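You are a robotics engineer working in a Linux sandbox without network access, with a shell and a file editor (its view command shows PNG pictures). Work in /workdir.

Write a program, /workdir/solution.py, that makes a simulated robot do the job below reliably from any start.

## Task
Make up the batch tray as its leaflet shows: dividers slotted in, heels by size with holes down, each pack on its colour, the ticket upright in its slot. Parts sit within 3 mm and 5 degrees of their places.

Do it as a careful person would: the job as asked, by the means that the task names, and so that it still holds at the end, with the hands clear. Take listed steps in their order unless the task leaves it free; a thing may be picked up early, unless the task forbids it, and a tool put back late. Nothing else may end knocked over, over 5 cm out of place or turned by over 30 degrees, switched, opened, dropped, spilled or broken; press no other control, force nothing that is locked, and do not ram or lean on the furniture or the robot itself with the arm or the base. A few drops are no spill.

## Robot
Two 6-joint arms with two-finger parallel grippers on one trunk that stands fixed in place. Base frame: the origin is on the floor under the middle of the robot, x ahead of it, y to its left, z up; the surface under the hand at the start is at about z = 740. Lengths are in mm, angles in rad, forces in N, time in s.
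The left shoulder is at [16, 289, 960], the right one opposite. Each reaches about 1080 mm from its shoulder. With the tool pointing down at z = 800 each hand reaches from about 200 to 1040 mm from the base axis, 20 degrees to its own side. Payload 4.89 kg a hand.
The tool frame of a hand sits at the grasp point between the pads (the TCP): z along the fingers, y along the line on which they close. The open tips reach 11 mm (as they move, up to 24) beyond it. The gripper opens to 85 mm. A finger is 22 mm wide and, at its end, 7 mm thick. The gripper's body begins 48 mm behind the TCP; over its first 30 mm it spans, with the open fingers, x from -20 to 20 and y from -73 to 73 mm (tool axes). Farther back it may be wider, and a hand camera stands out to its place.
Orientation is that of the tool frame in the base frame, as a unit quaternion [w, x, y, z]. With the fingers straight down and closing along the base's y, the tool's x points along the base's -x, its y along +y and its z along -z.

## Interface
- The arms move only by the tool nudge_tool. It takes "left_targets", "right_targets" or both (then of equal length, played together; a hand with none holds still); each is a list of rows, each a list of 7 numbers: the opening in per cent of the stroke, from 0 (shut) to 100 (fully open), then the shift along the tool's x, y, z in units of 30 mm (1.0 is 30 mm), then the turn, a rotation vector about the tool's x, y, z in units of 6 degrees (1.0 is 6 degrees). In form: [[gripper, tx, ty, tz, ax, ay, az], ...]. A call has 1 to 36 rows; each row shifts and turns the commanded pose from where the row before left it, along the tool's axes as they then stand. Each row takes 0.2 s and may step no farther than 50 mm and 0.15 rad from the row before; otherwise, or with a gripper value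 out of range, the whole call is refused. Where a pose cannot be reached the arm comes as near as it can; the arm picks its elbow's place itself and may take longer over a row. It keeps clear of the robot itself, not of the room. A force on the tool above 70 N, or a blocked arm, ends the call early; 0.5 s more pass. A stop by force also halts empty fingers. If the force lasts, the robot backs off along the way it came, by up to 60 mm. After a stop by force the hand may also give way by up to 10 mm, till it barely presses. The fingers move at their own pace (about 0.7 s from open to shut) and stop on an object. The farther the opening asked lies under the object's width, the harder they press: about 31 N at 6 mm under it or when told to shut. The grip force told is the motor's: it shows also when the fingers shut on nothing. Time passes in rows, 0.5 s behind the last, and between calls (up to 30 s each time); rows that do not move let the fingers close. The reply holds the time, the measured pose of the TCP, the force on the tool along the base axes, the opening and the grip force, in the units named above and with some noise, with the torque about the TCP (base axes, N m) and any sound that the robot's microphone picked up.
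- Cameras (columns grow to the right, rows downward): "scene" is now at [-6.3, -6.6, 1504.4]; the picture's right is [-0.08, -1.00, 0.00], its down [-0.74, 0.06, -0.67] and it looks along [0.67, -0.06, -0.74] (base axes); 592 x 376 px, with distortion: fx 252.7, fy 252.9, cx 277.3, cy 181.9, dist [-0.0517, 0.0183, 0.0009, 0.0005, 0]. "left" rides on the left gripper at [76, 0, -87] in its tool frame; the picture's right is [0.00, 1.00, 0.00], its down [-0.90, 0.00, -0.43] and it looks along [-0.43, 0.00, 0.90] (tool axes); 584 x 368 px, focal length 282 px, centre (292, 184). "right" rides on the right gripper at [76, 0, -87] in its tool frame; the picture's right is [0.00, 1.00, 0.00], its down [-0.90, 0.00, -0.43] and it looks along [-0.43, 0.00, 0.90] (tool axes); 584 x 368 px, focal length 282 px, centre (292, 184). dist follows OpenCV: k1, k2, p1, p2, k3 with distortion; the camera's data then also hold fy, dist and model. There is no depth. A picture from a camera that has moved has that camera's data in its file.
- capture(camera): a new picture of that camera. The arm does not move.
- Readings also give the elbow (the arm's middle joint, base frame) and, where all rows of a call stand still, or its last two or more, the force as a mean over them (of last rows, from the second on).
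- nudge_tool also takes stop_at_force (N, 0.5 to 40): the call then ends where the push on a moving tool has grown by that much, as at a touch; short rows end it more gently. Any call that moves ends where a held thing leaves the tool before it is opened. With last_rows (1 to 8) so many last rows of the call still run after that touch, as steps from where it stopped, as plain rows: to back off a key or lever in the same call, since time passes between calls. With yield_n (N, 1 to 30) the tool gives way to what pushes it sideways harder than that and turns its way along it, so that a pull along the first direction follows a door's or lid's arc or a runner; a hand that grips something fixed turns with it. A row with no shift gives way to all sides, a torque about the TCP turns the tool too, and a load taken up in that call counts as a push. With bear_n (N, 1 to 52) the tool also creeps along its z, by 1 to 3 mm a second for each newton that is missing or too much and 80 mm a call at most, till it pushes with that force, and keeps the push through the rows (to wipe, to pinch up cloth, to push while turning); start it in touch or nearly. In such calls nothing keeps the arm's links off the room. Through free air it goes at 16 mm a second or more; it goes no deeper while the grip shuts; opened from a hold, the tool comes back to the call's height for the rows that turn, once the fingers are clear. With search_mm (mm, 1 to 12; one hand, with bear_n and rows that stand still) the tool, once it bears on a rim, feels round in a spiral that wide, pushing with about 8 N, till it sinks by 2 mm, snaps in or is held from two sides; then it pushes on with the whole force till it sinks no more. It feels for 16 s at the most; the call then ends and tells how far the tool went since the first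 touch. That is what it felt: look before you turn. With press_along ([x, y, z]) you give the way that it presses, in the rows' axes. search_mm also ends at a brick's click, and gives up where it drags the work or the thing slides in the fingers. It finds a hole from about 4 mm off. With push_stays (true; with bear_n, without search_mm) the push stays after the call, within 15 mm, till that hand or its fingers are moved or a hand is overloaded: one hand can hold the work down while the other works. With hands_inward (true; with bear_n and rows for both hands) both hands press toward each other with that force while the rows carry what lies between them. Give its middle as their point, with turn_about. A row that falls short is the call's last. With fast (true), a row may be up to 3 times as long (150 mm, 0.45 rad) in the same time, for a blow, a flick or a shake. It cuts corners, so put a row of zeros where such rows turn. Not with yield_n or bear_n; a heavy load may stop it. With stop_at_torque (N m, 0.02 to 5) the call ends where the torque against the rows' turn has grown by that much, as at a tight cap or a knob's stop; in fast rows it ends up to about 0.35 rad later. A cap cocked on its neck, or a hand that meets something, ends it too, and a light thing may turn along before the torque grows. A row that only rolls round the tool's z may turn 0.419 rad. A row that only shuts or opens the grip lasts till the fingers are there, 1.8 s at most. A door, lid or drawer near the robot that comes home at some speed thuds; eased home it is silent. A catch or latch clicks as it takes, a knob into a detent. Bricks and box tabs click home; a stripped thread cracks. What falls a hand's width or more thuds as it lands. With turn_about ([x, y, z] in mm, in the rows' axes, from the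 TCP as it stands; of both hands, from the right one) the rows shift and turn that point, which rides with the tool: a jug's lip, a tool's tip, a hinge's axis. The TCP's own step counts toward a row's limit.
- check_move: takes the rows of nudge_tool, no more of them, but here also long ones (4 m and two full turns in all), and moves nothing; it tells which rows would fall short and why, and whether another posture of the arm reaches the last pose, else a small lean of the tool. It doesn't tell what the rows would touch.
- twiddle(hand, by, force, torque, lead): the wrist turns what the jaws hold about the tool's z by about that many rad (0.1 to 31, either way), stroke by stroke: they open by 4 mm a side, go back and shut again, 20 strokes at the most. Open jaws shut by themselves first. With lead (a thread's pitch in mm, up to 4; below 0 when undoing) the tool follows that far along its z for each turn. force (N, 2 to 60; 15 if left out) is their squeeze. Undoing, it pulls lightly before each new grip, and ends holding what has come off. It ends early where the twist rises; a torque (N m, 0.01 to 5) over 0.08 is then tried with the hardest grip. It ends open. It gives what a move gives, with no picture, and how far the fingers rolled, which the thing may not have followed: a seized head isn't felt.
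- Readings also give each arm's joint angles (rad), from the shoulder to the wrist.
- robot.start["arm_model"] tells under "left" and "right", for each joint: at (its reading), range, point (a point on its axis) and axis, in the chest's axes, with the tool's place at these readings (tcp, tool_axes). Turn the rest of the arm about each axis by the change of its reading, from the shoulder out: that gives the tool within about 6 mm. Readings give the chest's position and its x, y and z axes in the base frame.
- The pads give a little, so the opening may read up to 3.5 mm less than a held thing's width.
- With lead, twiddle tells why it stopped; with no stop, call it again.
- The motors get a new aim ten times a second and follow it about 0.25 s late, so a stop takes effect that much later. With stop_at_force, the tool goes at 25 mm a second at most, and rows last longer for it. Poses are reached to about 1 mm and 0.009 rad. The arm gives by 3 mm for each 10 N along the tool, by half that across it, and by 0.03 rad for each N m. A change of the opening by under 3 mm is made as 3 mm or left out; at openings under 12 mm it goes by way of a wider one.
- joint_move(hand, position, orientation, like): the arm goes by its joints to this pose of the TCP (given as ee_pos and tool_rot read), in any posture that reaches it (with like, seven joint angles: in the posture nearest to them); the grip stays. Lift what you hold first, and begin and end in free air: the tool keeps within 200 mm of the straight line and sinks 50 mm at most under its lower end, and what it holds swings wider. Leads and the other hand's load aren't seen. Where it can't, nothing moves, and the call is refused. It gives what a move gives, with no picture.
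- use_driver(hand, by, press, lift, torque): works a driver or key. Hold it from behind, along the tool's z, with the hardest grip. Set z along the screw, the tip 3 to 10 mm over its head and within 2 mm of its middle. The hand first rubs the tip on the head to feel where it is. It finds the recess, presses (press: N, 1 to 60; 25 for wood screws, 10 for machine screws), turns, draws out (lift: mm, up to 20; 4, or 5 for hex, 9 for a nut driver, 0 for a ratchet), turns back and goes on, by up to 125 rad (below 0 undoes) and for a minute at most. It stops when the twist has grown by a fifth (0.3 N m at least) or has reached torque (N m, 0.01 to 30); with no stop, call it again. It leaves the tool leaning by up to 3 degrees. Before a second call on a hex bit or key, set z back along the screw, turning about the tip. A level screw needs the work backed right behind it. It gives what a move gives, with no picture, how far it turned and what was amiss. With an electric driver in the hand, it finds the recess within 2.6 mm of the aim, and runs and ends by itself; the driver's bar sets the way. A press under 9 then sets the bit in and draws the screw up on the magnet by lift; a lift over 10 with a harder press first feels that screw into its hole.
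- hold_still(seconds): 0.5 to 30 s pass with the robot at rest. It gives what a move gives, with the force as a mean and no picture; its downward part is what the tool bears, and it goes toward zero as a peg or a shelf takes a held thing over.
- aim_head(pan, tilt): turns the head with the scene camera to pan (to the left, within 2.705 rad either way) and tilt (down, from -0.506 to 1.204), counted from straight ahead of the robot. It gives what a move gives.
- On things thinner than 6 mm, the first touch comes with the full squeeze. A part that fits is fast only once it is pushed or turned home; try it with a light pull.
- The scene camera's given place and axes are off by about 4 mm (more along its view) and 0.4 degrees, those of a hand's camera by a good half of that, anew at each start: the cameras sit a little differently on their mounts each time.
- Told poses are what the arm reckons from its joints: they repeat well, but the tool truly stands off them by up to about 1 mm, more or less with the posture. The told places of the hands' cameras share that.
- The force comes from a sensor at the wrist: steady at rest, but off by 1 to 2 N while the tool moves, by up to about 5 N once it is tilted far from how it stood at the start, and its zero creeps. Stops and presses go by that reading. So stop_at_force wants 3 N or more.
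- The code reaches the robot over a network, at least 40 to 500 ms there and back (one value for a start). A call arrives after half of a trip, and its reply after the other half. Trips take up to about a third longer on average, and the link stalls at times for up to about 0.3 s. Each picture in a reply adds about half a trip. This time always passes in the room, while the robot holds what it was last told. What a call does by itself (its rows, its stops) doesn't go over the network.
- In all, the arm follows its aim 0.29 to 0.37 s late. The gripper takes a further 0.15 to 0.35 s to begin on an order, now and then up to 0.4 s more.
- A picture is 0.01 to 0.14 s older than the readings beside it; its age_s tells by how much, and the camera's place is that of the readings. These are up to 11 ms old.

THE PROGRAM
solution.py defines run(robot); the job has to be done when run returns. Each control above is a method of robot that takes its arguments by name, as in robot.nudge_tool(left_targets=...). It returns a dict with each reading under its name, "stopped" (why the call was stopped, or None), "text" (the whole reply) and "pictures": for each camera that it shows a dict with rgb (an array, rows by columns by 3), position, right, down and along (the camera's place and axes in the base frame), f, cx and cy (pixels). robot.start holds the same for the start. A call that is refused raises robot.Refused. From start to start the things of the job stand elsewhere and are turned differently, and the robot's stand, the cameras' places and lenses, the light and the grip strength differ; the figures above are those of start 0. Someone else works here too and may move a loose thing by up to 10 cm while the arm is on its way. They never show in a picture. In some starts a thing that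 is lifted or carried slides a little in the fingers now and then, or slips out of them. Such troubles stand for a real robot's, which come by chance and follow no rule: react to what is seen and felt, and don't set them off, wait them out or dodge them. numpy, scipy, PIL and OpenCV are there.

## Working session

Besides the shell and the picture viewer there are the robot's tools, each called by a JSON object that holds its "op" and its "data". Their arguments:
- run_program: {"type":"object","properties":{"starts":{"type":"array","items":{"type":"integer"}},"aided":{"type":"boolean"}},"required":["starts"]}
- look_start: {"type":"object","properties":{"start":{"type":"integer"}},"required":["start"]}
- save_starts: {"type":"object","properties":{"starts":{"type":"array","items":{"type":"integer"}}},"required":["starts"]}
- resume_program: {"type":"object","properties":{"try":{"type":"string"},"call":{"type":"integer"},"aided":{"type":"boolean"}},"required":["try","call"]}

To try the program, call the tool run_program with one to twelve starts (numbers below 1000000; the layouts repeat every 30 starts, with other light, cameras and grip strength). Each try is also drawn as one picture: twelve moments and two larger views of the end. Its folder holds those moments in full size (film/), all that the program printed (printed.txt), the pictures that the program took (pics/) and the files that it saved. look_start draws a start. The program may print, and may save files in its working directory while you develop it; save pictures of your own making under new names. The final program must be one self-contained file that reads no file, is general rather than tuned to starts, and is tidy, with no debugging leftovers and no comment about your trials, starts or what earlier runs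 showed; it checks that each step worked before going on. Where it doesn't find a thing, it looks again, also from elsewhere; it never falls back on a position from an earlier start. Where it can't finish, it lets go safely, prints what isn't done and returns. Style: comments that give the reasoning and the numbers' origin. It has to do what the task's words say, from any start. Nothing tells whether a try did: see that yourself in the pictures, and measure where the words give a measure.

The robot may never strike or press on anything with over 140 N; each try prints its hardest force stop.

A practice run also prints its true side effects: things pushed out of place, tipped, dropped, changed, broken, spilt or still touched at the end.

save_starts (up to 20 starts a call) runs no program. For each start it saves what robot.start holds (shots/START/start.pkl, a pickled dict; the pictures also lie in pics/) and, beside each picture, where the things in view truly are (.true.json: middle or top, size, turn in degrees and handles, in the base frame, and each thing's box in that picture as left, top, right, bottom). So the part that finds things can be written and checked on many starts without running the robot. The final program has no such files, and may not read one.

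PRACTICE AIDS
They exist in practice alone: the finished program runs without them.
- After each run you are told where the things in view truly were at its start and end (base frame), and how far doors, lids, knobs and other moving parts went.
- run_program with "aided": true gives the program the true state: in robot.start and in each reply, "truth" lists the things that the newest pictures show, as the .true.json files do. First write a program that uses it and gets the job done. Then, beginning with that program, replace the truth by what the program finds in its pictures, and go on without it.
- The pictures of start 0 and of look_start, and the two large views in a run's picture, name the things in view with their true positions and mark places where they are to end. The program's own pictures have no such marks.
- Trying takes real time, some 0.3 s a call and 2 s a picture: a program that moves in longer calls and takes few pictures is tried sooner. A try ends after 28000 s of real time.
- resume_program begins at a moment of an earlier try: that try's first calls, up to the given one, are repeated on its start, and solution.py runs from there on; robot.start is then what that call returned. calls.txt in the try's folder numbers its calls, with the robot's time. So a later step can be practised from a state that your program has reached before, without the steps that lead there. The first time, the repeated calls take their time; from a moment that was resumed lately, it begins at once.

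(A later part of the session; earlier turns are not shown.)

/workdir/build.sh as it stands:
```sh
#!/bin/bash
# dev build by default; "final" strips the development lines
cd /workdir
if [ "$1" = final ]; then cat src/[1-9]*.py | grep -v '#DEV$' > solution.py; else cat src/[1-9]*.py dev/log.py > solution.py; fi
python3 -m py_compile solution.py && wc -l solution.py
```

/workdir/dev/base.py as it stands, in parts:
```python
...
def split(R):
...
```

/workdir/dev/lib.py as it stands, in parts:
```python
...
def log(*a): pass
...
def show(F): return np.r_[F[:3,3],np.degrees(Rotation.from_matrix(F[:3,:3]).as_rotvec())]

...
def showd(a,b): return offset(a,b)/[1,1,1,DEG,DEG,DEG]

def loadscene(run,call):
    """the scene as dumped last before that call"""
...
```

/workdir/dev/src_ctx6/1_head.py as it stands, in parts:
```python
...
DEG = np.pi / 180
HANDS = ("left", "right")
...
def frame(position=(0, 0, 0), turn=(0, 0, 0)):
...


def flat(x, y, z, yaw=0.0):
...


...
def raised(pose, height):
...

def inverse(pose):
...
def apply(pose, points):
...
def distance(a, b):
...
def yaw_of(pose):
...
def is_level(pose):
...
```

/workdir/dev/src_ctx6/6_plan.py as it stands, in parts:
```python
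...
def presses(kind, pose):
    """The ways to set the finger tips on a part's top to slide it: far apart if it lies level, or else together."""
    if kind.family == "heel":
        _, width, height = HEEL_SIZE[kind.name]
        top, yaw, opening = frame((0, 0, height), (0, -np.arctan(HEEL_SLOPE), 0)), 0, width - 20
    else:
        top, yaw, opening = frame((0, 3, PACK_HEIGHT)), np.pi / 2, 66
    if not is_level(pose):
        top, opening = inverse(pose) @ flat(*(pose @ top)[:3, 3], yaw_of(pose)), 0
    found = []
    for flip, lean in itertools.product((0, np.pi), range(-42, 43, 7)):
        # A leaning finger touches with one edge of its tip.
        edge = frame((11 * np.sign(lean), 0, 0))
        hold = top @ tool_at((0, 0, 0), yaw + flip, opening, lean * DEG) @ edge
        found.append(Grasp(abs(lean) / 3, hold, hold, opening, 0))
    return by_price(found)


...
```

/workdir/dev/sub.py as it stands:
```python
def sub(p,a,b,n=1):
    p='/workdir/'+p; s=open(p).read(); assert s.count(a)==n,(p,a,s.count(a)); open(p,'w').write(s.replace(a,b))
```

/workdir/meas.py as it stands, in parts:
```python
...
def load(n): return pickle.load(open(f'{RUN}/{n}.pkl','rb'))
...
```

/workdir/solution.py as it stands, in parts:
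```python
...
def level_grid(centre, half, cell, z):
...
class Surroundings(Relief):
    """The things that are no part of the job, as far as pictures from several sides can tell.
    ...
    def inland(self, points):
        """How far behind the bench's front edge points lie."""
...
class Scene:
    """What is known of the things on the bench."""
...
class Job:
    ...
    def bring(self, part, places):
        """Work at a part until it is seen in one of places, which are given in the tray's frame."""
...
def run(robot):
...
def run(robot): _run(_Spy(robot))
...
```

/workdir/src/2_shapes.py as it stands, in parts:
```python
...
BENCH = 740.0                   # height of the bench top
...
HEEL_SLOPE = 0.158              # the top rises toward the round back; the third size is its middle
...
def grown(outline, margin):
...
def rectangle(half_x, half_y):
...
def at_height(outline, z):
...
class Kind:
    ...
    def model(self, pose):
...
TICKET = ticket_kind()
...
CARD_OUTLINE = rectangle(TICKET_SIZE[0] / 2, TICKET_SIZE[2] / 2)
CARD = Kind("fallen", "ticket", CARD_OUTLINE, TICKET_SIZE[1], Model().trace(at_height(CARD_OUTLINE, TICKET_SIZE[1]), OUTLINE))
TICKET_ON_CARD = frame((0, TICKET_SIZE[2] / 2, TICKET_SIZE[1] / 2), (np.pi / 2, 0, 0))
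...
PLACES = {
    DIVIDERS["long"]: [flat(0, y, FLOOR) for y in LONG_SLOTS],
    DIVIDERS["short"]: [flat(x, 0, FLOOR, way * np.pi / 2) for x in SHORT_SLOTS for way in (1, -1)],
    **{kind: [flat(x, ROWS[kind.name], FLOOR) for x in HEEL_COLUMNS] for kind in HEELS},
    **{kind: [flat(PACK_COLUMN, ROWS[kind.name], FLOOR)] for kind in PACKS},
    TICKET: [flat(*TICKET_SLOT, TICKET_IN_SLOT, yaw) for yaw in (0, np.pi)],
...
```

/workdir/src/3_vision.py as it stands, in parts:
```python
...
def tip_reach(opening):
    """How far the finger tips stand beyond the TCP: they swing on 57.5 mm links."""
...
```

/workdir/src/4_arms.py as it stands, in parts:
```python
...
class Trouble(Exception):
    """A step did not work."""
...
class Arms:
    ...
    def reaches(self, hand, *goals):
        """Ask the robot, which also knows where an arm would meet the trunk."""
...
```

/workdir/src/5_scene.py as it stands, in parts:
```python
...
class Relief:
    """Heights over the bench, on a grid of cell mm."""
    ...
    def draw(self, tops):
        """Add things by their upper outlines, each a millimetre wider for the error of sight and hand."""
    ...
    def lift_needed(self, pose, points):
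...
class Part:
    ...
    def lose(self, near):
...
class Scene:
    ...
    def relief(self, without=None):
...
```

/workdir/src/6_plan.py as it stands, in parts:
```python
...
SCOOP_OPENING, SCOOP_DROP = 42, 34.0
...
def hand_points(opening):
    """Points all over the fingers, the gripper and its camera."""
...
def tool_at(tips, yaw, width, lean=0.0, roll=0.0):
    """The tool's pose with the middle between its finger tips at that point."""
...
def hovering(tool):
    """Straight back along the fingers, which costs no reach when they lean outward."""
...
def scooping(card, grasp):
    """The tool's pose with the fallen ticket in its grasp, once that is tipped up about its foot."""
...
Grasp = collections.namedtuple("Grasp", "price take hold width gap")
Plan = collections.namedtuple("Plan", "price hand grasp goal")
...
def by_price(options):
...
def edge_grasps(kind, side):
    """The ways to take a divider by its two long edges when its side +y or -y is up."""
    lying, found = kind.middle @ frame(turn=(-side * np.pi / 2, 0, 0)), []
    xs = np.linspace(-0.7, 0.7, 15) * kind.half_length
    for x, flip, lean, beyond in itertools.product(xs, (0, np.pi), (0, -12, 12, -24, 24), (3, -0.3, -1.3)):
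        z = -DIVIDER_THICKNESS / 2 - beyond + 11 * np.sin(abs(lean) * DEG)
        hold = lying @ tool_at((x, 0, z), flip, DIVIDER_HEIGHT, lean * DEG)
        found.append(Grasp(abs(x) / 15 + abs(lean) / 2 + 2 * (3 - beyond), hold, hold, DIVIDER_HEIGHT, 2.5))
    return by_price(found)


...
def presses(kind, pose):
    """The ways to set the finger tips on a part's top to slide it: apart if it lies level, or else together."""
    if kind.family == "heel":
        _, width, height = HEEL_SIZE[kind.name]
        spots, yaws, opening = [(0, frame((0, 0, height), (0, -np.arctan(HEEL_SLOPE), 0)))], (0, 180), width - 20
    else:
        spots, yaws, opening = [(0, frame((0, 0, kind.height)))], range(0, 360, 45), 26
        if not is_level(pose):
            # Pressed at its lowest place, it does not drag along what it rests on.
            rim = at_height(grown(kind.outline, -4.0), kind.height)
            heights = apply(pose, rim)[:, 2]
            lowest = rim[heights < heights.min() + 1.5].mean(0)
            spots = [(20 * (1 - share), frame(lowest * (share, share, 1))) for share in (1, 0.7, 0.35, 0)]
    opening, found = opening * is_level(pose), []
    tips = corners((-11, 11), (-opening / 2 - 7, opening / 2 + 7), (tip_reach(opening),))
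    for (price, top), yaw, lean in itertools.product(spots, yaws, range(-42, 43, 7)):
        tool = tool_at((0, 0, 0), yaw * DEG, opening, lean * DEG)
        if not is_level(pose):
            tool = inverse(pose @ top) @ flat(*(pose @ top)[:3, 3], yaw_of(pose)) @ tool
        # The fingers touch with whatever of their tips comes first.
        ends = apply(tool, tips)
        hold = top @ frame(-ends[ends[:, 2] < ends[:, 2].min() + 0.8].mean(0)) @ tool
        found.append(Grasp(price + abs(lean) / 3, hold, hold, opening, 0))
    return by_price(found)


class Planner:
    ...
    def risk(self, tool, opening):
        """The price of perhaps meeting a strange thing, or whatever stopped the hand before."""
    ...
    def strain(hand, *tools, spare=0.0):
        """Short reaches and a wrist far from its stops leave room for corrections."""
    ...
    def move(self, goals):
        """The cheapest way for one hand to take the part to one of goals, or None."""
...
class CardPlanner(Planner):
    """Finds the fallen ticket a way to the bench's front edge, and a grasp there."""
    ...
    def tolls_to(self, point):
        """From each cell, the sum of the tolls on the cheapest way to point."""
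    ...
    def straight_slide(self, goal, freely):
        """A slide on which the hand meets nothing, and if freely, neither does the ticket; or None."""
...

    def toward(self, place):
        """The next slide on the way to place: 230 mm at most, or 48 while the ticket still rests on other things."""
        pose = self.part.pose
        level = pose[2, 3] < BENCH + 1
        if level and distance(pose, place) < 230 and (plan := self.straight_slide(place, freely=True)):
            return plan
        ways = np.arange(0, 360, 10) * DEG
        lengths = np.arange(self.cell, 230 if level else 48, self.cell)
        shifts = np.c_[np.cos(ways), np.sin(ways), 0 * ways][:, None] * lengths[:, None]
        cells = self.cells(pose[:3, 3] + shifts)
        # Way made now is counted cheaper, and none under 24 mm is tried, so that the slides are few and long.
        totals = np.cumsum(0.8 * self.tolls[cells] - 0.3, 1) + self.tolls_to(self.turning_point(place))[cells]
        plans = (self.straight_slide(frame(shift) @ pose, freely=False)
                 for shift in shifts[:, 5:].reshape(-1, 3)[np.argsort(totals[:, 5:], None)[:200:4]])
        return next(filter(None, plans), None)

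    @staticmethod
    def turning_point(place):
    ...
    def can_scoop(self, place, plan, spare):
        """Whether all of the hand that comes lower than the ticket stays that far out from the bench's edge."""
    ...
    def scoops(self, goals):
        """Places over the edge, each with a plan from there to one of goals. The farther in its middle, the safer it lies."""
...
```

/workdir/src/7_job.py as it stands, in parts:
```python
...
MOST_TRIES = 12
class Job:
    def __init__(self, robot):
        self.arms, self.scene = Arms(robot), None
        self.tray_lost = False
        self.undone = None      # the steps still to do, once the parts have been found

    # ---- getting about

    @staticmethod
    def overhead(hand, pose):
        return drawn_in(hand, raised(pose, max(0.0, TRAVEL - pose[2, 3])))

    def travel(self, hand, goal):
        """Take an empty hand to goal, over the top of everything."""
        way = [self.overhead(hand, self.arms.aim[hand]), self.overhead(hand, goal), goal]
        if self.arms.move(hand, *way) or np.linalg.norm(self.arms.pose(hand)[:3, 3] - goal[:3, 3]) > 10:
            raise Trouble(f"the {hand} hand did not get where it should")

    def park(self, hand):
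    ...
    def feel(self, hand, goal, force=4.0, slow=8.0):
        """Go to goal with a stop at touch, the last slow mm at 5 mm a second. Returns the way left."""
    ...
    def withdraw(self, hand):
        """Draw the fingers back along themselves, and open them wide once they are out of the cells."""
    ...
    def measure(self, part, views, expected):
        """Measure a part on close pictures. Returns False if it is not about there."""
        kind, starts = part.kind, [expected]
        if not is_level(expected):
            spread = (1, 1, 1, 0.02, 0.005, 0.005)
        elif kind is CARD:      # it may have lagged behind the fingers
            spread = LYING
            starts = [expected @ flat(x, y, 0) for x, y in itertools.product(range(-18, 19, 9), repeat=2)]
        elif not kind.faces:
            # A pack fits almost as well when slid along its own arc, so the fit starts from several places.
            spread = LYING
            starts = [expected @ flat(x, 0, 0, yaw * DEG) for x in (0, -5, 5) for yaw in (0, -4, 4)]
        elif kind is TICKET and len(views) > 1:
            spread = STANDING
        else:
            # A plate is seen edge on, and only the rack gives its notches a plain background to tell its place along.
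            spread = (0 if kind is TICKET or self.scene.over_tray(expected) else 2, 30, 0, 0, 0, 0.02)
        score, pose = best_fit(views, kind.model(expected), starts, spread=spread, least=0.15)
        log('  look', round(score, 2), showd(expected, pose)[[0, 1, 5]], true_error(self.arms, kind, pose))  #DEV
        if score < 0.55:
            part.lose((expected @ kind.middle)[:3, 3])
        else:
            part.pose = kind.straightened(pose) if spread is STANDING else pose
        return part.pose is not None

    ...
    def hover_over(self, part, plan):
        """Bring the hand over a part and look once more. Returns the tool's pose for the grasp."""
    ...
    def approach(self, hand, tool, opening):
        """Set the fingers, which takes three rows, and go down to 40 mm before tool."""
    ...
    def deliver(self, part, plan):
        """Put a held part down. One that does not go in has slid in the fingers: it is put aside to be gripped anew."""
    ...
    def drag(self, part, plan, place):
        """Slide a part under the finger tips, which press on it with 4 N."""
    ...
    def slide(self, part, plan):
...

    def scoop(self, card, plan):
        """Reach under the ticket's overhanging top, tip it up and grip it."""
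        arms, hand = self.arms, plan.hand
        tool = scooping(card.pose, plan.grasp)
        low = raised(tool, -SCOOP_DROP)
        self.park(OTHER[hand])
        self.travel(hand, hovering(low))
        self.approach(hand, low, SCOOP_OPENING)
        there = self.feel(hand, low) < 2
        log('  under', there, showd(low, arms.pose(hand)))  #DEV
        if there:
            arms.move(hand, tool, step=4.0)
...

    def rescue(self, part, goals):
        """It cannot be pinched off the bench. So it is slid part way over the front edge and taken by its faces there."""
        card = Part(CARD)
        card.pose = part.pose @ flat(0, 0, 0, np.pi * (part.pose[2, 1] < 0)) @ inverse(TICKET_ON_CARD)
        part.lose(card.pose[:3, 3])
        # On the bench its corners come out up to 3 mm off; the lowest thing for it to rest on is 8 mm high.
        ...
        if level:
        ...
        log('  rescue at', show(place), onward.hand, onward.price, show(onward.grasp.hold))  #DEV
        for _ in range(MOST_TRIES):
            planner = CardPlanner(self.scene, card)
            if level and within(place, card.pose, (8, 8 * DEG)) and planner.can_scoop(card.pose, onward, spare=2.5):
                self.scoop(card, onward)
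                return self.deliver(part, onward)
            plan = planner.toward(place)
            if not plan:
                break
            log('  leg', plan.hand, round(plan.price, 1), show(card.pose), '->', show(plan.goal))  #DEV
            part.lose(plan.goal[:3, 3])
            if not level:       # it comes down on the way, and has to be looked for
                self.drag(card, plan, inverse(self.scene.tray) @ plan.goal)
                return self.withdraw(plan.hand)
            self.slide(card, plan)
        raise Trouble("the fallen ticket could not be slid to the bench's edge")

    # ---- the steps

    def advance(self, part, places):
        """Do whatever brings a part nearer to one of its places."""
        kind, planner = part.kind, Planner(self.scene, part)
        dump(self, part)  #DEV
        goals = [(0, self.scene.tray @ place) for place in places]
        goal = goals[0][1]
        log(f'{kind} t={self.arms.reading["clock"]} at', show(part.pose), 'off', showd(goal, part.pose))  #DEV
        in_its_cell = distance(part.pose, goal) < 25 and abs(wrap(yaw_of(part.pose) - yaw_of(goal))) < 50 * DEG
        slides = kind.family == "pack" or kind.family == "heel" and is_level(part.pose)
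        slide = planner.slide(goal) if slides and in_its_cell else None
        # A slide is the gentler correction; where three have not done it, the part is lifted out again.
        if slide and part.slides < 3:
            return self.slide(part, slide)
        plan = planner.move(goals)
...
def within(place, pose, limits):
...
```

View /tmp/a.png

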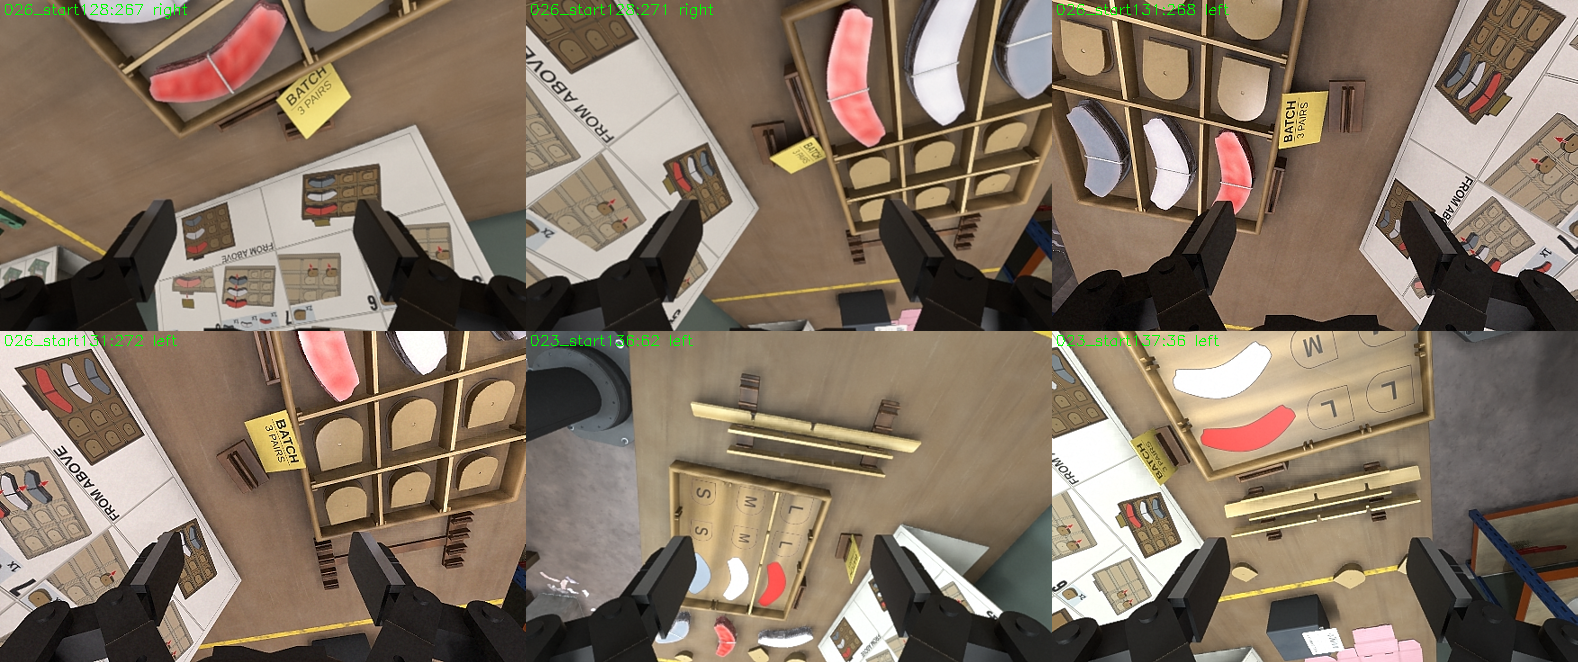

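```bash
cd /workdir && awk '/EMULATED/{on=1} on' runs/026_start125/log.txt | grep -v picture | cut -c1-150 | sed -n 35,70p; grep -n "did not go in" -r runs/026_start131/printed.txt; grep -v picture runs/026_start131/log.txt | sed -n 14,40p | cut -c1-140; grep -B3 -A3 "failed" runs/026_start128/log.txt | cut -c1-150;  cat t24.py
```

```text
  look 1.0 [-0.04  0.1   0.18] TRUE unseen
  #330 t=758.5 stopped: stopped in row 12 (right hand): the force on the tool changed by as much as was asked; the commanded pose now lies on the row'
  slide: left 3.0 [-1.51  0.44  0.4   0.   -0.34  0.07] [2.5, -1.1, 8.9]
  look 1.0 [-0.05  2.09  0.4 ] TRUE unseen
  under True [ 0.38 -0.87  0.22  0.21 -0.15  0.17]
  carry lifts [0 0 0 0 0 0 0 0 1 2 4 5 6 6 7 7 7 7 7 7 7 5 6 6 6 0 1 3 3 3 2 2 2 1 1 0 0 0]
  held TRUE-est [ 0.1 -0.4 -8.8] yaw 0.4 tilt 0
  tray 0.86 [ 0.35  0.1  -0.17]
  #346 t=801.8 stopped: stopped in row 14 (right hand): the force on the tool changed by as much as was asked; the commanded pose now lies on the row'
  end in 4.4 [-0.2, 1.0, 3.3]
  #347 t=806.2 stopped: stopped in row 18 (right hand): the force on the tool changed by as much as was asked; the commanded pose now lies on the row'
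  at wall True 1.5 [-0.1, 2.0, 2.4]
  level False [0.2, -0.1, 1.5] [-0.01, -0.02, 0.03]
  #349 t=811.6 stopped: stopped in row 4 (right hand): the force on the tool changed by as much as was asked; the commanded pose now lies on the row's
  seated 8.3 [0.3, 0.9, 2.4]
  look 0.99 [ 0.   -0.31  0.63] TRUE-est [-0.9  0.1 -0.5] yaw -0.2 tilt 0
  tray 0.79 [-0.29 -0.02 -0.07]
  DONE ticket [  -0.      0.43 -179.3 ]
  tray 0.89 [-0.68  0.36  0.1 ]
  look 0.88 [ 0.    0.63 -0.01] TRUE-est [0.4 0.2 0. ] yaw 0.4 tilt 0
  look 0.96 [-0.    0.09  0.08] TRUE-est [ 0.2 -1.   0. ] yaw 0.4 tilt 0
  look 0.91 [ 0.   -0.27 -0.01] TRUE-est [ 0.2 -0.2  0. ] yaw 0.4 tilt 0
  look 0.96 [ 0.   -0.08  0.02] TRUE-est [-0.  -0.6  0. ] yaw 0.4 tilt 0
  look 0.99 [-0.03  0.7   0.03] TRUE-est [ 1.2 -0.5  0. ] yaw -0.3 tilt 0
  look 0.99 [ 0.15  0.46 -0.01] TRUE-est [0.8 0.1 0.5] yaw -0.4 tilt 0
  look 0.95 [0.17 0.61 0.23] TRUE-est [ 0.7 -0.1  0. ] yaw 0.2 tilt 0
  look 0.99 [ 0.14  0.58 -0.34] TRUE-est [ 1.2 -0.2  0. ] yaw 0.5 tilt 0
  look 0.98 [-0.3   0.37 -0.12] TRUE-est [0.5 0.4 0.5] yaw 0.1 tilt 0
  look 0.97 [-0.22  0.38 -0.32] TRUE-est [ 0.2 -0.2  0. ] yaw -0.1 tilt 0
  look 0.9 [-0.08  0.72  0.03] TRUE-est [ 0.6 -0.1  0.2] yaw 0.2 tilt 0
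  look 0.96 [ 0.06  0.38 -0.21] TRUE-est [1.3 0.  0.2] yaw 0.3 tilt 0
  look 0.97 [0.02 0.11 0.01] TRUE-est [ 0.2 -0.1  0.2] yaw -0.6 tilt 0
  look 0.9 [-1.03 -0.18 -0.71] TRUE-est [-0.9  1.1 -0.5] yaw 0.4 tilt 0
FINAL [] [0.9 0.3 0.2 0.3 1.4 2.  1.3 0.5 0.6 0.6 2.3 1.3 1.  1.7]
END 839.0
1:The long divider did not go in and is put aside.
long divider t=40.7 at [654.97 349.7  746.     0.     0.    -0.06] off [-284.73  -18.73    0.      0.      0.     89.57]
  plan Plan left price 4.3 grasp 0.0 to [ 0. 39.  6. -0.]
  look 0.78 [-0.13  0.5   0.03] TRUE-est [ 0.2 -0.2  0. ] yaw 0.0 tilt 0
  grip 4.0 of 4.0 opening 22 [-0.2, -0.2, 0.2]
  carry lifts [0 0 0 0 0 0 0 0 0 0 0 0 0 0 0 0]
  held TRUE-est [-0.4 -0.4  1.1] yaw -0.3 tilt 0
  tray 0.99 [-0.51  0.24  0.1 ]
  end in 0.9 [0.1, -0.3, 0.2]
  at wall False 2.2 [0.1, -2.4, -0.1]
  level False [-0.1, 0.6, -0.1] [0.03, 0.0, -0.01]
  #36 t=97.0 stopped: stopped in row 11 (left hand): the force on the tool changed by as much as was asked; the commanded pose now lies on t
  seated -0.4 [0.3, 0.0, 1.3]
  look 0.82 [ 0.    0.51 -0.02] TRUE-est [-1.3 -0.2  0. ] yaw -0.4 tilt 0
  tray 0.93 [-1.8   0.03  0.  ]
  DONE long divider [-0.    0.49 -0.02]
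long divider t=102.0 at [654.93 319.7  746.     0.     0.    -0.06] off [-252.39   59.23    0.      0.      0.     89.47]
  plan Plan left price 4.1 grasp 0.0 to [  0. -39.   6.   0.]
  look 0.75 [0.03 0.16 0.01] TRUE-est [0.  0.1 0. ] yaw 0.0 tilt 0
  grip 4.0 of 4.0 opening 22 [0.3, -0.5, 0.8]
  carry lifts [0 0 0 0 0 0 0 0 0 0 0 0 0 0 0 0]
  held TRUE-est [ 0.6  0.3 -3.1] yaw 0.4 tilt 1
  tray 0.96 [0.03 0.19 0.05]
  end in 0.8 [0.1, 0.1, 0.1]
  at wall False 2.2 [0.0, -3.1, 0.0]
  level False [0.2, -0.2, 0.3] [-0.01, 0.05, -0.05]
  #53 t=132.0 stopped: stopped in row 7 (left hand): the force on the tool changed by as much as was asked; the commanded pose now lies on t
  seated 3.0 [0.0, -0.3, 0.9]
  plan Plan left price 24.3 grasp 18.3 to [-119.  -78.    6.   -0.]
  #175 picture left
  look 0.97 [-0.38 -0.65  0.05] TRUE-est [-0.7 -0.5  0. ] yaw -0.3 tilt 0
  failed 0.706047115909223 32.5 [-0.1, 0.9, 0.1]
TROUBLE the fingers did not get hold of the small heel
  #183 picture left
  #185 picture left
exec(open('dev/lib.py').read())
res=pickle.load(open('v/drops.pkl','rb')); ims=[]
for r,p in res.items():
    sc,part,mounts=loadscene(r,999); t0=time.time()
    for kind,places in PLACES.items():
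        ps=[q for q in sc.parts if q.kind is kind]
        for i,q in enumerate(ps): q.pose=sc.tray@places[i*len(places)//len(ps)]
    part.pose=p; goals=[(0,sc.tray@pl) for pl in PLACES[TICKET]]
    plan=Planner(sc,part).move(goals)
    print(r[-3:],'direct',plan and (plan.hand,round(plan.price,1),round(plan.grasp.price,1)),'%.0fs'%(time.time()-t0),end=' ')
    if TICKET.model(p) is TICKET.upright: print(); continue
    card=Part(CARD); card.pose=p@flat(0,0,0,np.pi*(p[2,1]<0))@inverse(TICKET_ON_CARD); part.pose=None
    level=apply(card.pose,CARD.body)[:,2].max()<BENCH+6
    if level: card.pose=flat(*card.pose[:2,3],BENCH,yaw_of(card.pose))
    t0=time.time(); P=CardPlanner(sc,card); place,on=next(P.scoops(goals),(None,None))
    if place is None: print('NO PLACE'); continue
    print('place',show(place)[[0,1,5]],'inland %.0f'%sc.surroundings.inland(place[:3,3]),on.hand,'%.1f'%on.price,'%.0fs'%(time.time()-t0),end=' | ')
    im=np.clip(np.maximum(P.relief.heights[::2,::2],cv2.resize(sc.surroundings.heights,None,fx=2,fy=2,interpolation=0)).astype(int)*5,0,200).astype(np.uint8); im=cv2.cvtColor(im,cv2.COLOR_GRAY2BGR)
    px=lambda pts:np.round((pts[...,:2]-Relief.ORIGIN)/2).astype(np.int32)
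    cv2.polylines(im,[px(apply(sc.surroundings.edge,[(0,-700,0),(0,700,0)]))],False,(255,0,0))
    for k in range(8):
        cv2.polylines(im,[px(apply(card.pose,at_height(CARD_OUTLINE,0)))],True,(0,255,255))
        if distance(card.pose,place)<1: break
        t0=time.time(); plan=CardPlanner(sc,card).toward(place)
        if not plan: print('STUCK',len(CardPlanner(sc,card).holds),end=' '); break
        print(plan.hand[0],'%.0f %.0fmm %.0fs'%(plan.price,distance(card.pose,plan.goal),time.time()-t0),end='; ')
        cv2.line(im,tuple(px(card.pose[:3,3]).tolist()),tuple(px(plan.goal[:3,3]).tolist()),(0,0,255))
        card.pose=flat(*plan.goal[:2,3],BENCH,yaw_of(plan.goal))
    print(); im=im[130:530,70:450].copy(); cv2.putText(im,r[-3:],(2,12),0,.5,(0,255,0),1); ims.append(im)
ims+=[0*ims[0]]*(10-len(ims))
cv2.imwrite('v/a.png',np.vstack([np.hstack(ims[:5]),np.hstack(ims[5:10])]))
```

```bash
cd /workdir && cat > /tmp/e.py <<'EOF'
exec(open('dev/sub.py').read())
sub('src/6_plan.py','''    xs = np.linspace(-0.7, 0.7, 15) * kind.half_length
''','''    xs = np.linspace(-1, 1, 19) * (kind.half_length - 10)
''')
sub('src/6_plan.py','''        spots, yaws, opening = [(0, frame((0, 0, height), (0, -np.arctan(HEEL_SLOPE), 0)))], (0, 180), width - 20
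    else:
        spots, yaws, opening = [(0, frame((0, 0, kind.height)))], range(0, 360, 45), 26
        if not is_level(pose):
            # Pressed at its lowest place, it does not drag along what it rests on.
            rim = at_height(grown(kind.outline, -4.0), kind.height)
            heights = apply(pose, rim)[:, 2]
            lowest = rim[heights < heights.min() + 1.5].mean(0)
            spots = [(20 * (1 - share), frame(lowest * (share, share, 1))) for share in (1, 0.7, 0.35, 0)]
''','''        top, yaws, opening = frame((0, 0, height), (0, -np.arctan(HEEL_SLOPE), 0)), (0, 180), width - 20
    else:
        top, yaws, opening = frame((0, 0, kind.height)), range(0, 360, 45), 26
''')
sub('src/6_plan.py','''    for (price, top), yaw, lean in itertools.product(spots, yaws, range(-42, 43, 7)):''','''    for yaw, lean in itertools.product(yaws, range(-42, 43, 7)):''')
sub('src/6_plan.py','''        found.append(Grasp(price + abs(lean) / 3, hold, hold, opening, 0))''','''        found.append(Grasp(abs(lean) / 3, hold, hold, opening, 0))''')
sub('src/6_plan.py','''    def toward(self, place):
        """The next slide on the way to place: 230 mm at most, or 48 while the ticket still rests on other things."""
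        pose = self.part.pose
        level = pose[2, 3] < BENCH + 1
        if level and distance(pose, place) < 230 and (plan := self.straight_slide(place, freely=True)):
            return plan
        ways = np.arange(0, 360, 10) * DEG
        lengths = np.arange(self.cell, 230 if level else 48, self.cell)
        shifts = np.c_[np.cos(ways), np.sin(ways), 0 * ways][:, None] * lengths[:, None]
        cells = self.cells(pose[:3, 3] + shifts)
        # Way made now is counted cheaper, and none under 24 mm is tried, so that the slides are few and long.
        totals = np.cumsum(0.8 * self.tolls[cells] - 0.3, 1) + self.tolls_to(self.turning_point(place))[cells]
        plans = (self.straight_slide(frame(shift) @ pose, freely=False)
                 for shift in shifts[:, 5:].reshape(-1, 3)[np.argsort(totals[:, 5:], None)[:200:4]])
        return next(filter(None, plans), None)
''','''    def shifts_toward(self, place, longest):
        """Straight shifts in 36 directions and of many lengths, each with the tolls on the way through it to place."""
        ways, lengths = np.arange(0, 360, 10) * DEG, np.arange(self.cell, longest, self.cell)
        shifts = np.c_[np.cos(ways), np.sin(ways), 0 * ways][:, None] * lengths[:, None]
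        cells = self.cells(self.part.pose[:3, 3] + shifts)
        # Way made now is counted cheaper, and none under 24 mm is tried, so that the moves are few and long.
        totals = np.cumsum(0.8 * self.tolls[cells] - 0.3, 1) + self.tolls_to(self.turning_point(place))[cells]
        return shifts[:, 5:], totals[:, 5:]

    def slide_toward(self, place, longest):
        """The next slide on the way to place, or None."""
        pose = self.part.pose
        if distance(pose, place) < longest and (plan := self.straight_slide(place, freely=True)):
            return plan
        shifts, totals = self.shifts_toward(place, longest)
        plans = (self.straight_slide(frame(shift) @ pose, freely=False)
                 for shift in shifts.reshape(-1, 3)[np.argsort(totals, None)[:200:4]])
        return next(filter(None, plans), None)

    def shove(self, shift):
        """A push with the shut fingers on the ticket's edge, where that stands 4 mm over their tips or more; or None."""
        pose, fingers, plans = self.part.pose, hand_points(0), []
        lane = flat(*pose[:2, 3], BENCH, np.arctan2(shift[1], shift[0]))
        rim, card = apply(inverse(lane) @ pose, CARD.upright.points), Relief().draw([apply(pose, CARD.upright.points)])
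        for aside, yaw, lean in itertools.product((0, -12, 12), (90, 270, 0, 180), range(-42, 43, 14)):
            x, _, z = min(rim[np.abs(rim[:, 1] - aside) < 8], key=lambda point: point[0])
            hold = lane @ tool_at((x - 13, aside, 0), yaw * DEG, 0, lean * DEG)
            gap = lane[:3, 0] * -8
            lift = 2 + max(self.relief.lift_needed(frame(step) @ hold, fingers) for step in np.linspace(gap, shift, 9))
            hold = raised(hold, lift)
            take, end = frame(gap) @ hold, frame(shift) @ hold
            if lift < z - 4 and all(card.lift_needed(take @ frame((0, 0, -back)), fingers) < 0 for back in (0, 15, 30)):
                price = abs(lean) / 3 + abs(aside) / 4 + lift / 4 + self.risk(take, 0) + self.risk(end, 0)
                grasp = Grasp(price, inverse(pose) @ take, inverse(pose) @ hold, 0, 0)
                plans += [Plan(price + self.strain(hand, hovering(take), take, end, hovering(end)), hand, grasp, frame(shift) @ pose)
                          for hand in HANDS]
        return next((plan for plan in by_price(plans) if plan.price < 30), None)

    def shove_toward(self, place):
        """A push of up to 64 mm that brings the ticket off what it leans on, or None."""
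        shifts, totals = self.shifts_toward(place, 66)
        return next(filter(None, (self.shove(shifts[way, totals[way].argmin()]) for way in np.argsort(totals.min(1)))), None)
''')
sub('src/7_job.py','''    def rescue(self, part, goals):''','''    def shove(self, card, plan):
        """Push the ticket by its edge. The finger tips would only skid on its slope."""
        hand, tool = plan.hand, self.hover_over(card, plan)
        card.shunned.append(tool)       # so that a push that does nothing is not tried twice
        self.approach(hand, tool, 0)
        if self.feel(hand, tool, force=3.0) < 3:
            self.arms.move(hand, plan.goal @ plan.grasp.hold, step=3.0, stop_at_force=4)
        log('  shove', showd(plan.goal @ plan.grasp.hold, self.arms.pose(hand)), self.arms.reading[hand + '_ft_force'])  #DEV
        self.withdraw(hand)

    def rescue(self, part, goals):''')
sub('src/7_job.py','''        card.pose = part.pose @ flat(0, 0, 0, np.pi * (part.pose[2, 1] < 0)) @ inverse(TICKET_ON_CARD)
''','''        card.pose, card.shunned = part.pose @ flat(0, 0, 0, np.pi * (part.pose[2, 1] < 0)) @ inverse(TICKET_ON_CARD), part.shunned
''')
sub('src/7_job.py','''        for _ in range(MOST_TRIES):
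            planner = CardPlanner(self.scene, card)
            if level and within(place, card.pose, (8, 8 * DEG)) and planner.can_scoop(card.pose, onward, spare=2.5):
                self.scoop(card, onward)
                return self.deliver(part, onward)
            plan = planner.toward(place)
            if not plan:
                break
            log('  leg', plan.hand, round(plan.price, 1), show(card.pose), '->', show(plan.goal))  #DEV
            part.lose(plan.goal[:3, 3])
            if not level:       # it comes down on the way, and has to be looked for
                self.drag(card, plan, inverse(self.scene.tray) @ plan.goal)
                return self.withdraw(plan.hand)
            self.slide(card, plan)
''','''        if not level:       # it comes down on the way, and has to be looked for
            planner = CardPlanner(self.scene, card)
            if plan := planner.shove_toward(place):
                log('  leg shove', plan.hand, round(plan.price, 1), show(card.pose), '->', show(plan.goal))  #DEV
                return self.shove(card, plan)
            if plan := planner.slide_toward(place, 48):
                log('  leg drag', plan.hand, round(plan.price, 1), show(card.pose), '->', show(plan.goal))  #DEV
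                self.drag(card, plan, inverse(self.scene.tray) @ plan.goal)
                return self.withdraw(plan.hand)
        for _ in range(MOST_TRIES * level):
            planner = CardPlanner(self.scene, card)
            if within(place, card.pose, (8, 8 * DEG)) and planner.can_scoop(card.pose, onward, spare=2.5):
                self.scoop(card, onward)
                return self.deliver(part, onward)
            plan = planner.slide_toward(place, 230)
            if not plan:
                break
            log('  leg', plan.hand, round(plan.price, 1), show(card.pose), '->', show(plan.goal))  #DEV
            part.lose(plan.goal[:3, 3])
            self.slide(card, plan)
''')
sub('src/7_job.py','''for x, y in itertools.product(range(-18, 19, 9), repeat=2)]''','''for x, y in itertools.product(range(-36, 37, 9), repeat=2)]''')
EOF
python3 /tmp/e.py
cat > t26.py <<'EOF'
exec(open('dev/lib.py').read())
cases=[]
for r,p in pickle.load(open('v/drops.pkl','rb')).items():
    sc,part,mounts=loadscene(r,999)
    for kind,places in PLACES.items():
        ps=[q for q in sc.parts if q.kind is kind]
        for i,q in enumerate(ps): q.pose=sc.tray@places[i*len(places)//len(ps)]
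    part.pose=p; cases.append((r,sc,part))
for r,c in (('runs/026_start131',273),('runs/026_start124',269),('runs/026_start128',273)):
    sc,part,_=loadscene(r,c); cases.append((r,sc,part))
ims=[]
for r,sc,part in cases:
    p=part.pose
    if p is None or TICKET.model(p) is TICKET.upright: print(r,'skip'); continue
    goals=[(0,sc.tray@pl) for pl in PLACES[TICKET]]
    card=Part(CARD); card.pose=p@flat(0,0,0,np.pi*(p[2,1]<0))@inverse(TICKET_ON_CARD); part.pose=None
    if apply(card.pose,CARD.body)[:,2].max()<BENCH+6: continue
    P=CardPlanner(sc,card); place,on=next(P.scoops(goals),(None,None)); t0=time.time()
    plan=P.shove_toward(place)
    print(r[-3:],'tilt %.0f'%np.degrees(np.arccos(card.pose[2,2])),'z',apply(card.pose,CARD.body)[:,2].min().round(),apply(card.pose,CARD.body)[:,2].max().round(),'%.0fs'%(time.time()-t0),end=' ')
    im=np.clip(P.relief.heights.astype(int)*6,0,200).astype(np.uint8); im=cv2.cvtColor(im,cv2.COLOR_GRAY2BGR)
    px=lambda pts:np.round((pts[...,:2]-Relief.ORIGIN)).astype(np.int32)
    o=apply(card.pose,at_height(CARD_OUTLINE,0)); cv2.polylines(im,[px(o)],True,(0,255,255))
    for q in o: cv2.putText(im,'%d'%(q[2]-BENCH),tuple(px(q).tolist()),0,.35,(0,255,0),1)
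    if plan:
        a=card.pose@plan.grasp.take; b=plan.goal@plan.grasp.hold; tip=np.array([0,0,tip_reach(0)])
        print(plan.hand,round(plan.price,1),'len',round(distance(card.pose,plan.goal)),'tip z',apply(a,tip)[2].round(1)-BENCH)
        cv2.arrowedLine(im,tuple(px(apply(a,tip)).tolist()),tuple(px(apply(b,tip)).tolist()),(0,0,255))
        cv2.polylines(im,[px(apply(a,at_height(rectangle(11,7),tip_reach(0))))],True,(255,0,255))
    else: print('NONE')
    x,y=px(card.pose[:3,3]); im=im[y-110:y+110,x-110:x+110].copy(); cv2.putText(im,r[-3:],(2,12),0,.5,(0,255,0),1); ims.append(im)
ims+=[0*ims[0]]*(10-len(ims))
cv2.imwrite('v/a.png',np.vstack([np.hstack(ims[:5]),np.hstack(ims[5:10])]))
EOF
python3 t26.py
```

```text
120 tilt 6 z 763.0 771.0 0s left 12.4 len 56 tip z 9.299999999999955
124 tilt 22 z 748.0 773.0 0s right 12.2 len 40 tip z 9.200000000000045
runs/019_start126 skip
runs/019_start127 skip
128 tilt 27 z 746.0 778.0 0s right 15.6 len 48 tip z 32.700000000000045
129 tilt 0 z 746.0 749.0 0s left 6.3 len 24 tip z 2.0
131 tilt 27 z 740.0 767.0 0s left 6.2 len 28 tip z 2.0
runs/019_start132 skip
134 tilt 9 z 740.0 750.0 0s left 6.0 len 24 tip z 2.0
131 tilt 29 z 740.0 773.0 0s left 6.1 len 24 tip z 2.0
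124 tilt 33 z 741.0 775.0 0s right 13.8 len 52 tip z 30.0
128 tilt 27 z 739.0 776.0 0s left 14.3 len 64 tip z 15.899999999999977
```

View /workdir/v/a.png

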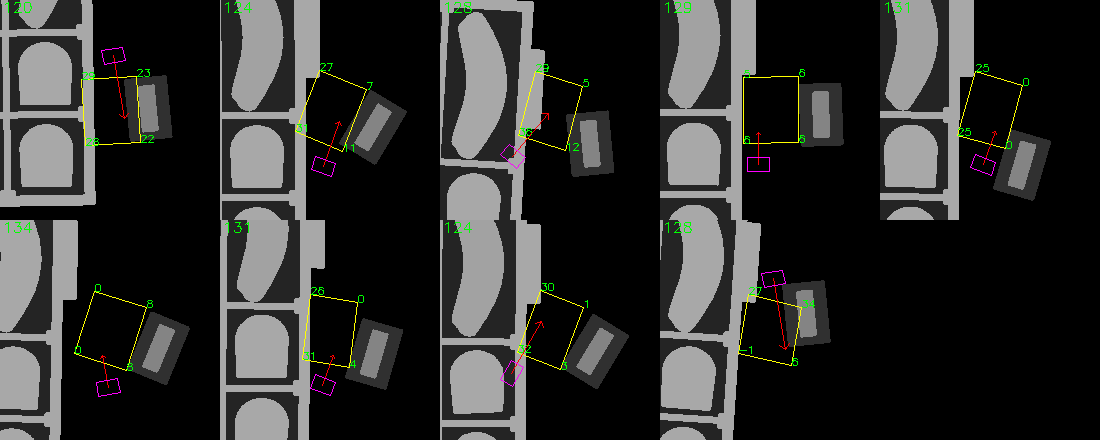

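```bash
cd /workdir && cat > /tmp/e.py <<'EOF'
exec(open('dev/sub.py').read())
s=open('src/6_plan.py').read()
a=s.index('    def shifts_toward'); b=s.index('    @staticmethod\n    def turning_point')
s=s[:a]+'''    def fan(self, longest):
        """Straight shifts in 36 directions, cell by cell, and the cells that they lead to."""
        ways, lengths = np.arange(0, 360, 10) * DEG, np.arange(self.cell, longest, self.cell)
        shifts = np.c_[np.cos(ways), np.sin(ways), 0 * ways][:, None] * lengths[:, None]
        return shifts, self.cells(self.part.pose[:3, 3] + shifts)

    def toward(self, place, longest):
        """The next slide on the way to place, or None."""
        pose = self.part.pose
        if distance(pose, place) < longest and (plan := self.straight_slide(place, freely=True)):
            return plan
        shifts, cells = self.fan(longest)
        # Way made now is counted cheaper, and none under 24 mm is tried, so that the slides are few and long.
        totals = np.cumsum(0.8 * self.tolls[cells] - 0.3, 1) + self.tolls_to(self.turning_point(place))[cells]
        plans = (self.straight_slide(frame(shift) @ pose, freely=False)
                 for shift in shifts[:, 5:].reshape(-1, 3)[np.argsort(totals[:, 5:], None)[:200:4]])
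        return next(filter(None, plans), None)

    def pushes(self, shift, toll):
        """The ways to push the ticket's edge with the shut fingers, where it stands at least 4 mm over their tips."""
        pose, fingers = self.part.pose, hand_points(0)
        lane = flat(*pose[:2, 3], BENCH, np.arctan2(shift[1], shift[0]))
        rim, card = apply(inverse(lane) @ pose, CARD.upright.points), Relief().draw([apply(pose, CARD.upright.points)])
        run_up = -8 * lane[:3, 0]
        for aside, yaw, lean in itertools.product((0, -12, 12), (90, 270, 0, 180), range(-42, 43, 14)):
            x, _, z = min(rim[np.abs(rim[:, 1] - aside) < 8], key=lambda point: point[0])
            hold = lane @ tool_at((x - 13, aside, 0), yaw * DEG, 0, lean * DEG)
            lift = 2 + max(self.relief.lift_needed(frame(step) @ hold, fingers) for step in np.linspace(run_up, shift, 9))
            hold = raised(hold, lift)
            take, end = frame(run_up) @ hold, frame(shift) @ hold
            if lift < z - 4 and all(card.lift_needed(take @ frame((0, 0, -back)), fingers) < 0 for back in (0, 15, 30)):
                price = toll + abs(lean) / 3 + abs(aside) / 4 + lift / 2 + self.risk(take, 0) + self.risk(end, 0)
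                grasp = Grasp(price, inverse(pose) @ take, inverse(pose) @ hold, 0, 0)
                for hand in HANDS:
                    yield Plan(price + self.strain(hand, hovering(take), take, end, hovering(end)), hand, grasp, frame(shift) @ pose)

    def shove(self):
        """The push of 52 to 80 mm that best brings the ticket off what it leans on and into the open, or None."""
        shifts, cells = self.fan(82)
        shifts, totals = shifts[:, 12:], (np.cumsum(self.tolls[cells], 1) + 6 * self.tolls[cells])[:, 12:]
        plans = [plan for way, end in enumerate(totals.argmin(1)) for plan in self.pushes(shifts[way, end], totals[way, end] / 20)]
        return next((plan for plan in by_price(plans) if plan.price < np.inf), None)

'''+s[b:]
open('src/6_plan.py','w').write(s)
s=open('src/7_job.py').read()
a=s.index('        if level:\n            card.pose = flat'); b=s.index('    # ---- the steps')
s=s[:a]+'''        if level:
            card.pose = flat(*card.pose[:2, 3], BENCH, yaw_of(card.pose))
        elif plan := CardPlanner(self.scene, card).shove():
            log('  leg shove', plan.hand, round(plan.price, 1), show(card.pose), '->', show(plan.goal))  #DEV
            return self.shove(card, plan)
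        place, onward = self.scooping_place(card, goals)
        log('  rescue at', show(place), onward.hand, onward.price, show(onward.grasp.hold))  #DEV
        for _ in range(MOST_TRIES):
            planner = CardPlanner(self.scene, card)
            if level and within(place, card.pose, (8, 8 * DEG)) and planner.can_scoop(card.pose, onward, spare=2.5):
                self.scoop(card, onward)
                return self.deliver(part, onward)
            plan = planner.toward(place, 230 if level else 48)
            if not plan:
                break
            log('  leg', plan.hand, round(plan.price, 1), show(card.pose), '->', show(plan.goal))  #DEV
            part.lose(plan.goal[:3, 3])
            if not level:       # it comes down on the way, and has to be looked for
                self.drag(card, plan, inverse(self.scene.tray) @ plan.goal)
                return self.withdraw(plan.hand)
            self.slide(card, plan)
        raise Trouble("the fallen ticket could not be slid to the bench's edge")

'''+s[b:]
s=s.replace('''    def scoop(self, card, plan):''','''    def scooping_place(self, card, goals):
        """The best place at the edge that the robot confirms, since the hand comes in low and near the trunk."""
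        for hand in HANDS:
            self.park(hand)
        for place, onward in itertools.islice(CardPlanner(self.scene, card).scoops(goals), 60):
            start = hovering(raised(scooping(place, onward.grasp), -SCOOP_DROP))
            if self.arms.reaches(onward.hand, self.overhead(onward.hand, start), start, scooping(place, onward.grasp)):
                return place, onward
        raise Trouble("there is no place to take the fallen ticket")

    def scoop(self, card, plan):''')
open('src/7_job.py','w').write(s)
sub('src/7_job.py','''        """Push the ticket by its edge. The finger tips would only skid on its slope."""''','''        """Push a ticket that lies aslant by its edge. The finger tips would only skid on its slope."""''')
EOF
python3 /tmp/e.py; sed -i 's/; place,on=next(P.scoops(goals),(None,None))//; s/P.shove_toward(place)/P.shove()/' t26.py; python3 t26.py
```

```text
120 tilt 6 z 763.0 771.0 5s left 70.0 len 80 tip z 9.299999999999955
124 tilt 22 z 748.0 773.0 5s right 30.9 len 52 tip z 2.0
runs/019_start126 skip
runs/019_start127 skip
128 tilt 27 z 746.0 778.0 5s left 52.2 len 56 tip z 32.700000000000045
129 tilt 0 z 746.0 749.0 5s NONE
131 tilt 27 z 740.0 767.0 5s right 11.2 len 52 tip z 2.0
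runs/019_start132 skip
134 tilt 9 z 740.0 750.0 5s left 7.0 len 52 tip z 2.0
131 tilt 29 z 740.0 773.0 5s left 21.2 len 60 tip z 2.0
124 tilt 33 z 741.0 775.0 5s right 26.5 len 52 tip z 2.0
128 tilt 27 z 739.0 776.0 5s left 31.6 len 52 tip z 9.799999999999955
```

View /workdir/v/a.png

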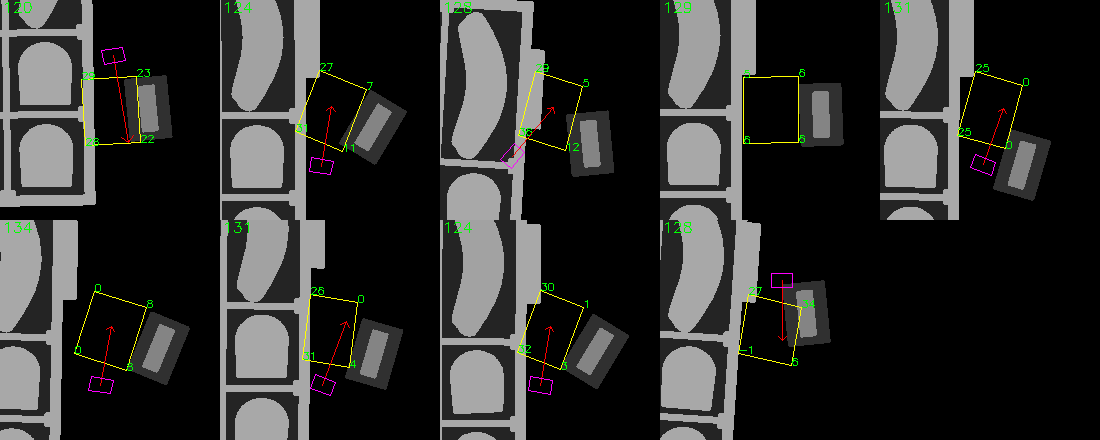

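```bash
cd /workdir && cat > dev/resume.py <<'EOF'
# usage: resume.py run:call ...   builds solution.py that goes on with the part of the scene dumped at that call
import sys,os,pickle,base64,zlib,glob,subprocess
os.chdir('/workdir'); subprocess.run(['./build.sh'],stdout=subprocess.DEVNULL); D={}
for a in sys.argv[1:]:
    r,c=a.split(':'); c=int(c)
    t=[float(l.split()[1]) for l in open(f'runs/{r}/calls.txt') if l.split()[0]==str(c)][0]
    D[t]=pickle.load(open(f'runs/{r}/s{c:03d}.pkl','rb'))
open('solution.py','a').write(f'''
import base64,zlib
_D=_pickle.loads(zlib.decompress(base64.b64decode({base64.b64encode(zlib.compress(pickle.dumps(D)))!r})))
def _work(self):
    d=_D[min(_D,key=lambda t:abs(t-self.arms.reading['clock']))]
    self.scene=s=Scene(d['tray']); s.rack,s.stand=d['rack'],d['stand']; self.arms.mount=d['mount']
    s.surroundings=u=Surroundings.__new__(Surroundings); u.cell=4; u.heights,u.edge=d['sur']
    u.brink=u.inland(level_grid(u.ORIGIN + (u.EXTENT - 4) / 2, (u.EXTENT - 4) / 2, 4, BENCH))<-20
    for p,(pose,near,home) in zip(s.parts,d['parts']): p.pose,p.near,p.home=pose,near,home
    part=s.parts[d['index']]; log('EMULATED resume',part.kind)
    twins=[p for p in s.parts if p.kind is part.kind and p is not part]
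    def free(): return [pl for pl in PLACES[part.kind] if not any(p.pose is not None and distance(p.pose,s.tray@pl)<8 for p in twins)]
    places=free(); share=len(PLACES[part.kind])//(1+len(twins))
    self.undone=[(part,places[:share])]+([(twins[0],places[share:])] if places[share:] else [])
    self.bring(*self.undone[0])
Job.work=_work
''')
EOF
ls runs/026_start131/s2[6-8]* runs/026_start124/s2[6-8]* runs/026_start128/s2[6-8]*; sed -n 270,274p runs/026_start131/calls.txt
```

```text
runs/026_start124/s261.pkl
runs/026_start124/s267.pkl
runs/026_start124/s278.pkl
runs/026_start124/s284.pkl
runs/026_start128/s265.pkl
runs/026_start128/s271.pkl
runs/026_start128/s282.pkl
runs/026_start128/s288.pkl
runs/026_start131/s266.pkl
runs/026_start131/s272.pkl
runs/026_start131/s283.pkl
runs/026_start131/s289.pkl
270 589.4 s capture
271 592.9 s nudge_tool
272 593.1 s capture
273 599.7 s nudge_tool
274 600.2 s check_move
```

```bash
cd /workdir && sed -i "s/l.split()\[0\]==str(c)\]/l.split()[0]==str(c-1)]/; s/# usage:.*/# usage: resume.py run:dumpcall ... (then resume at call dumpcall-1)/" dev/resume.py && python3 dev/resume.py 026_start131:272 026_start124:267 026_start128:271 && wc -c solution.py
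```

```text
137671 solution.py
```

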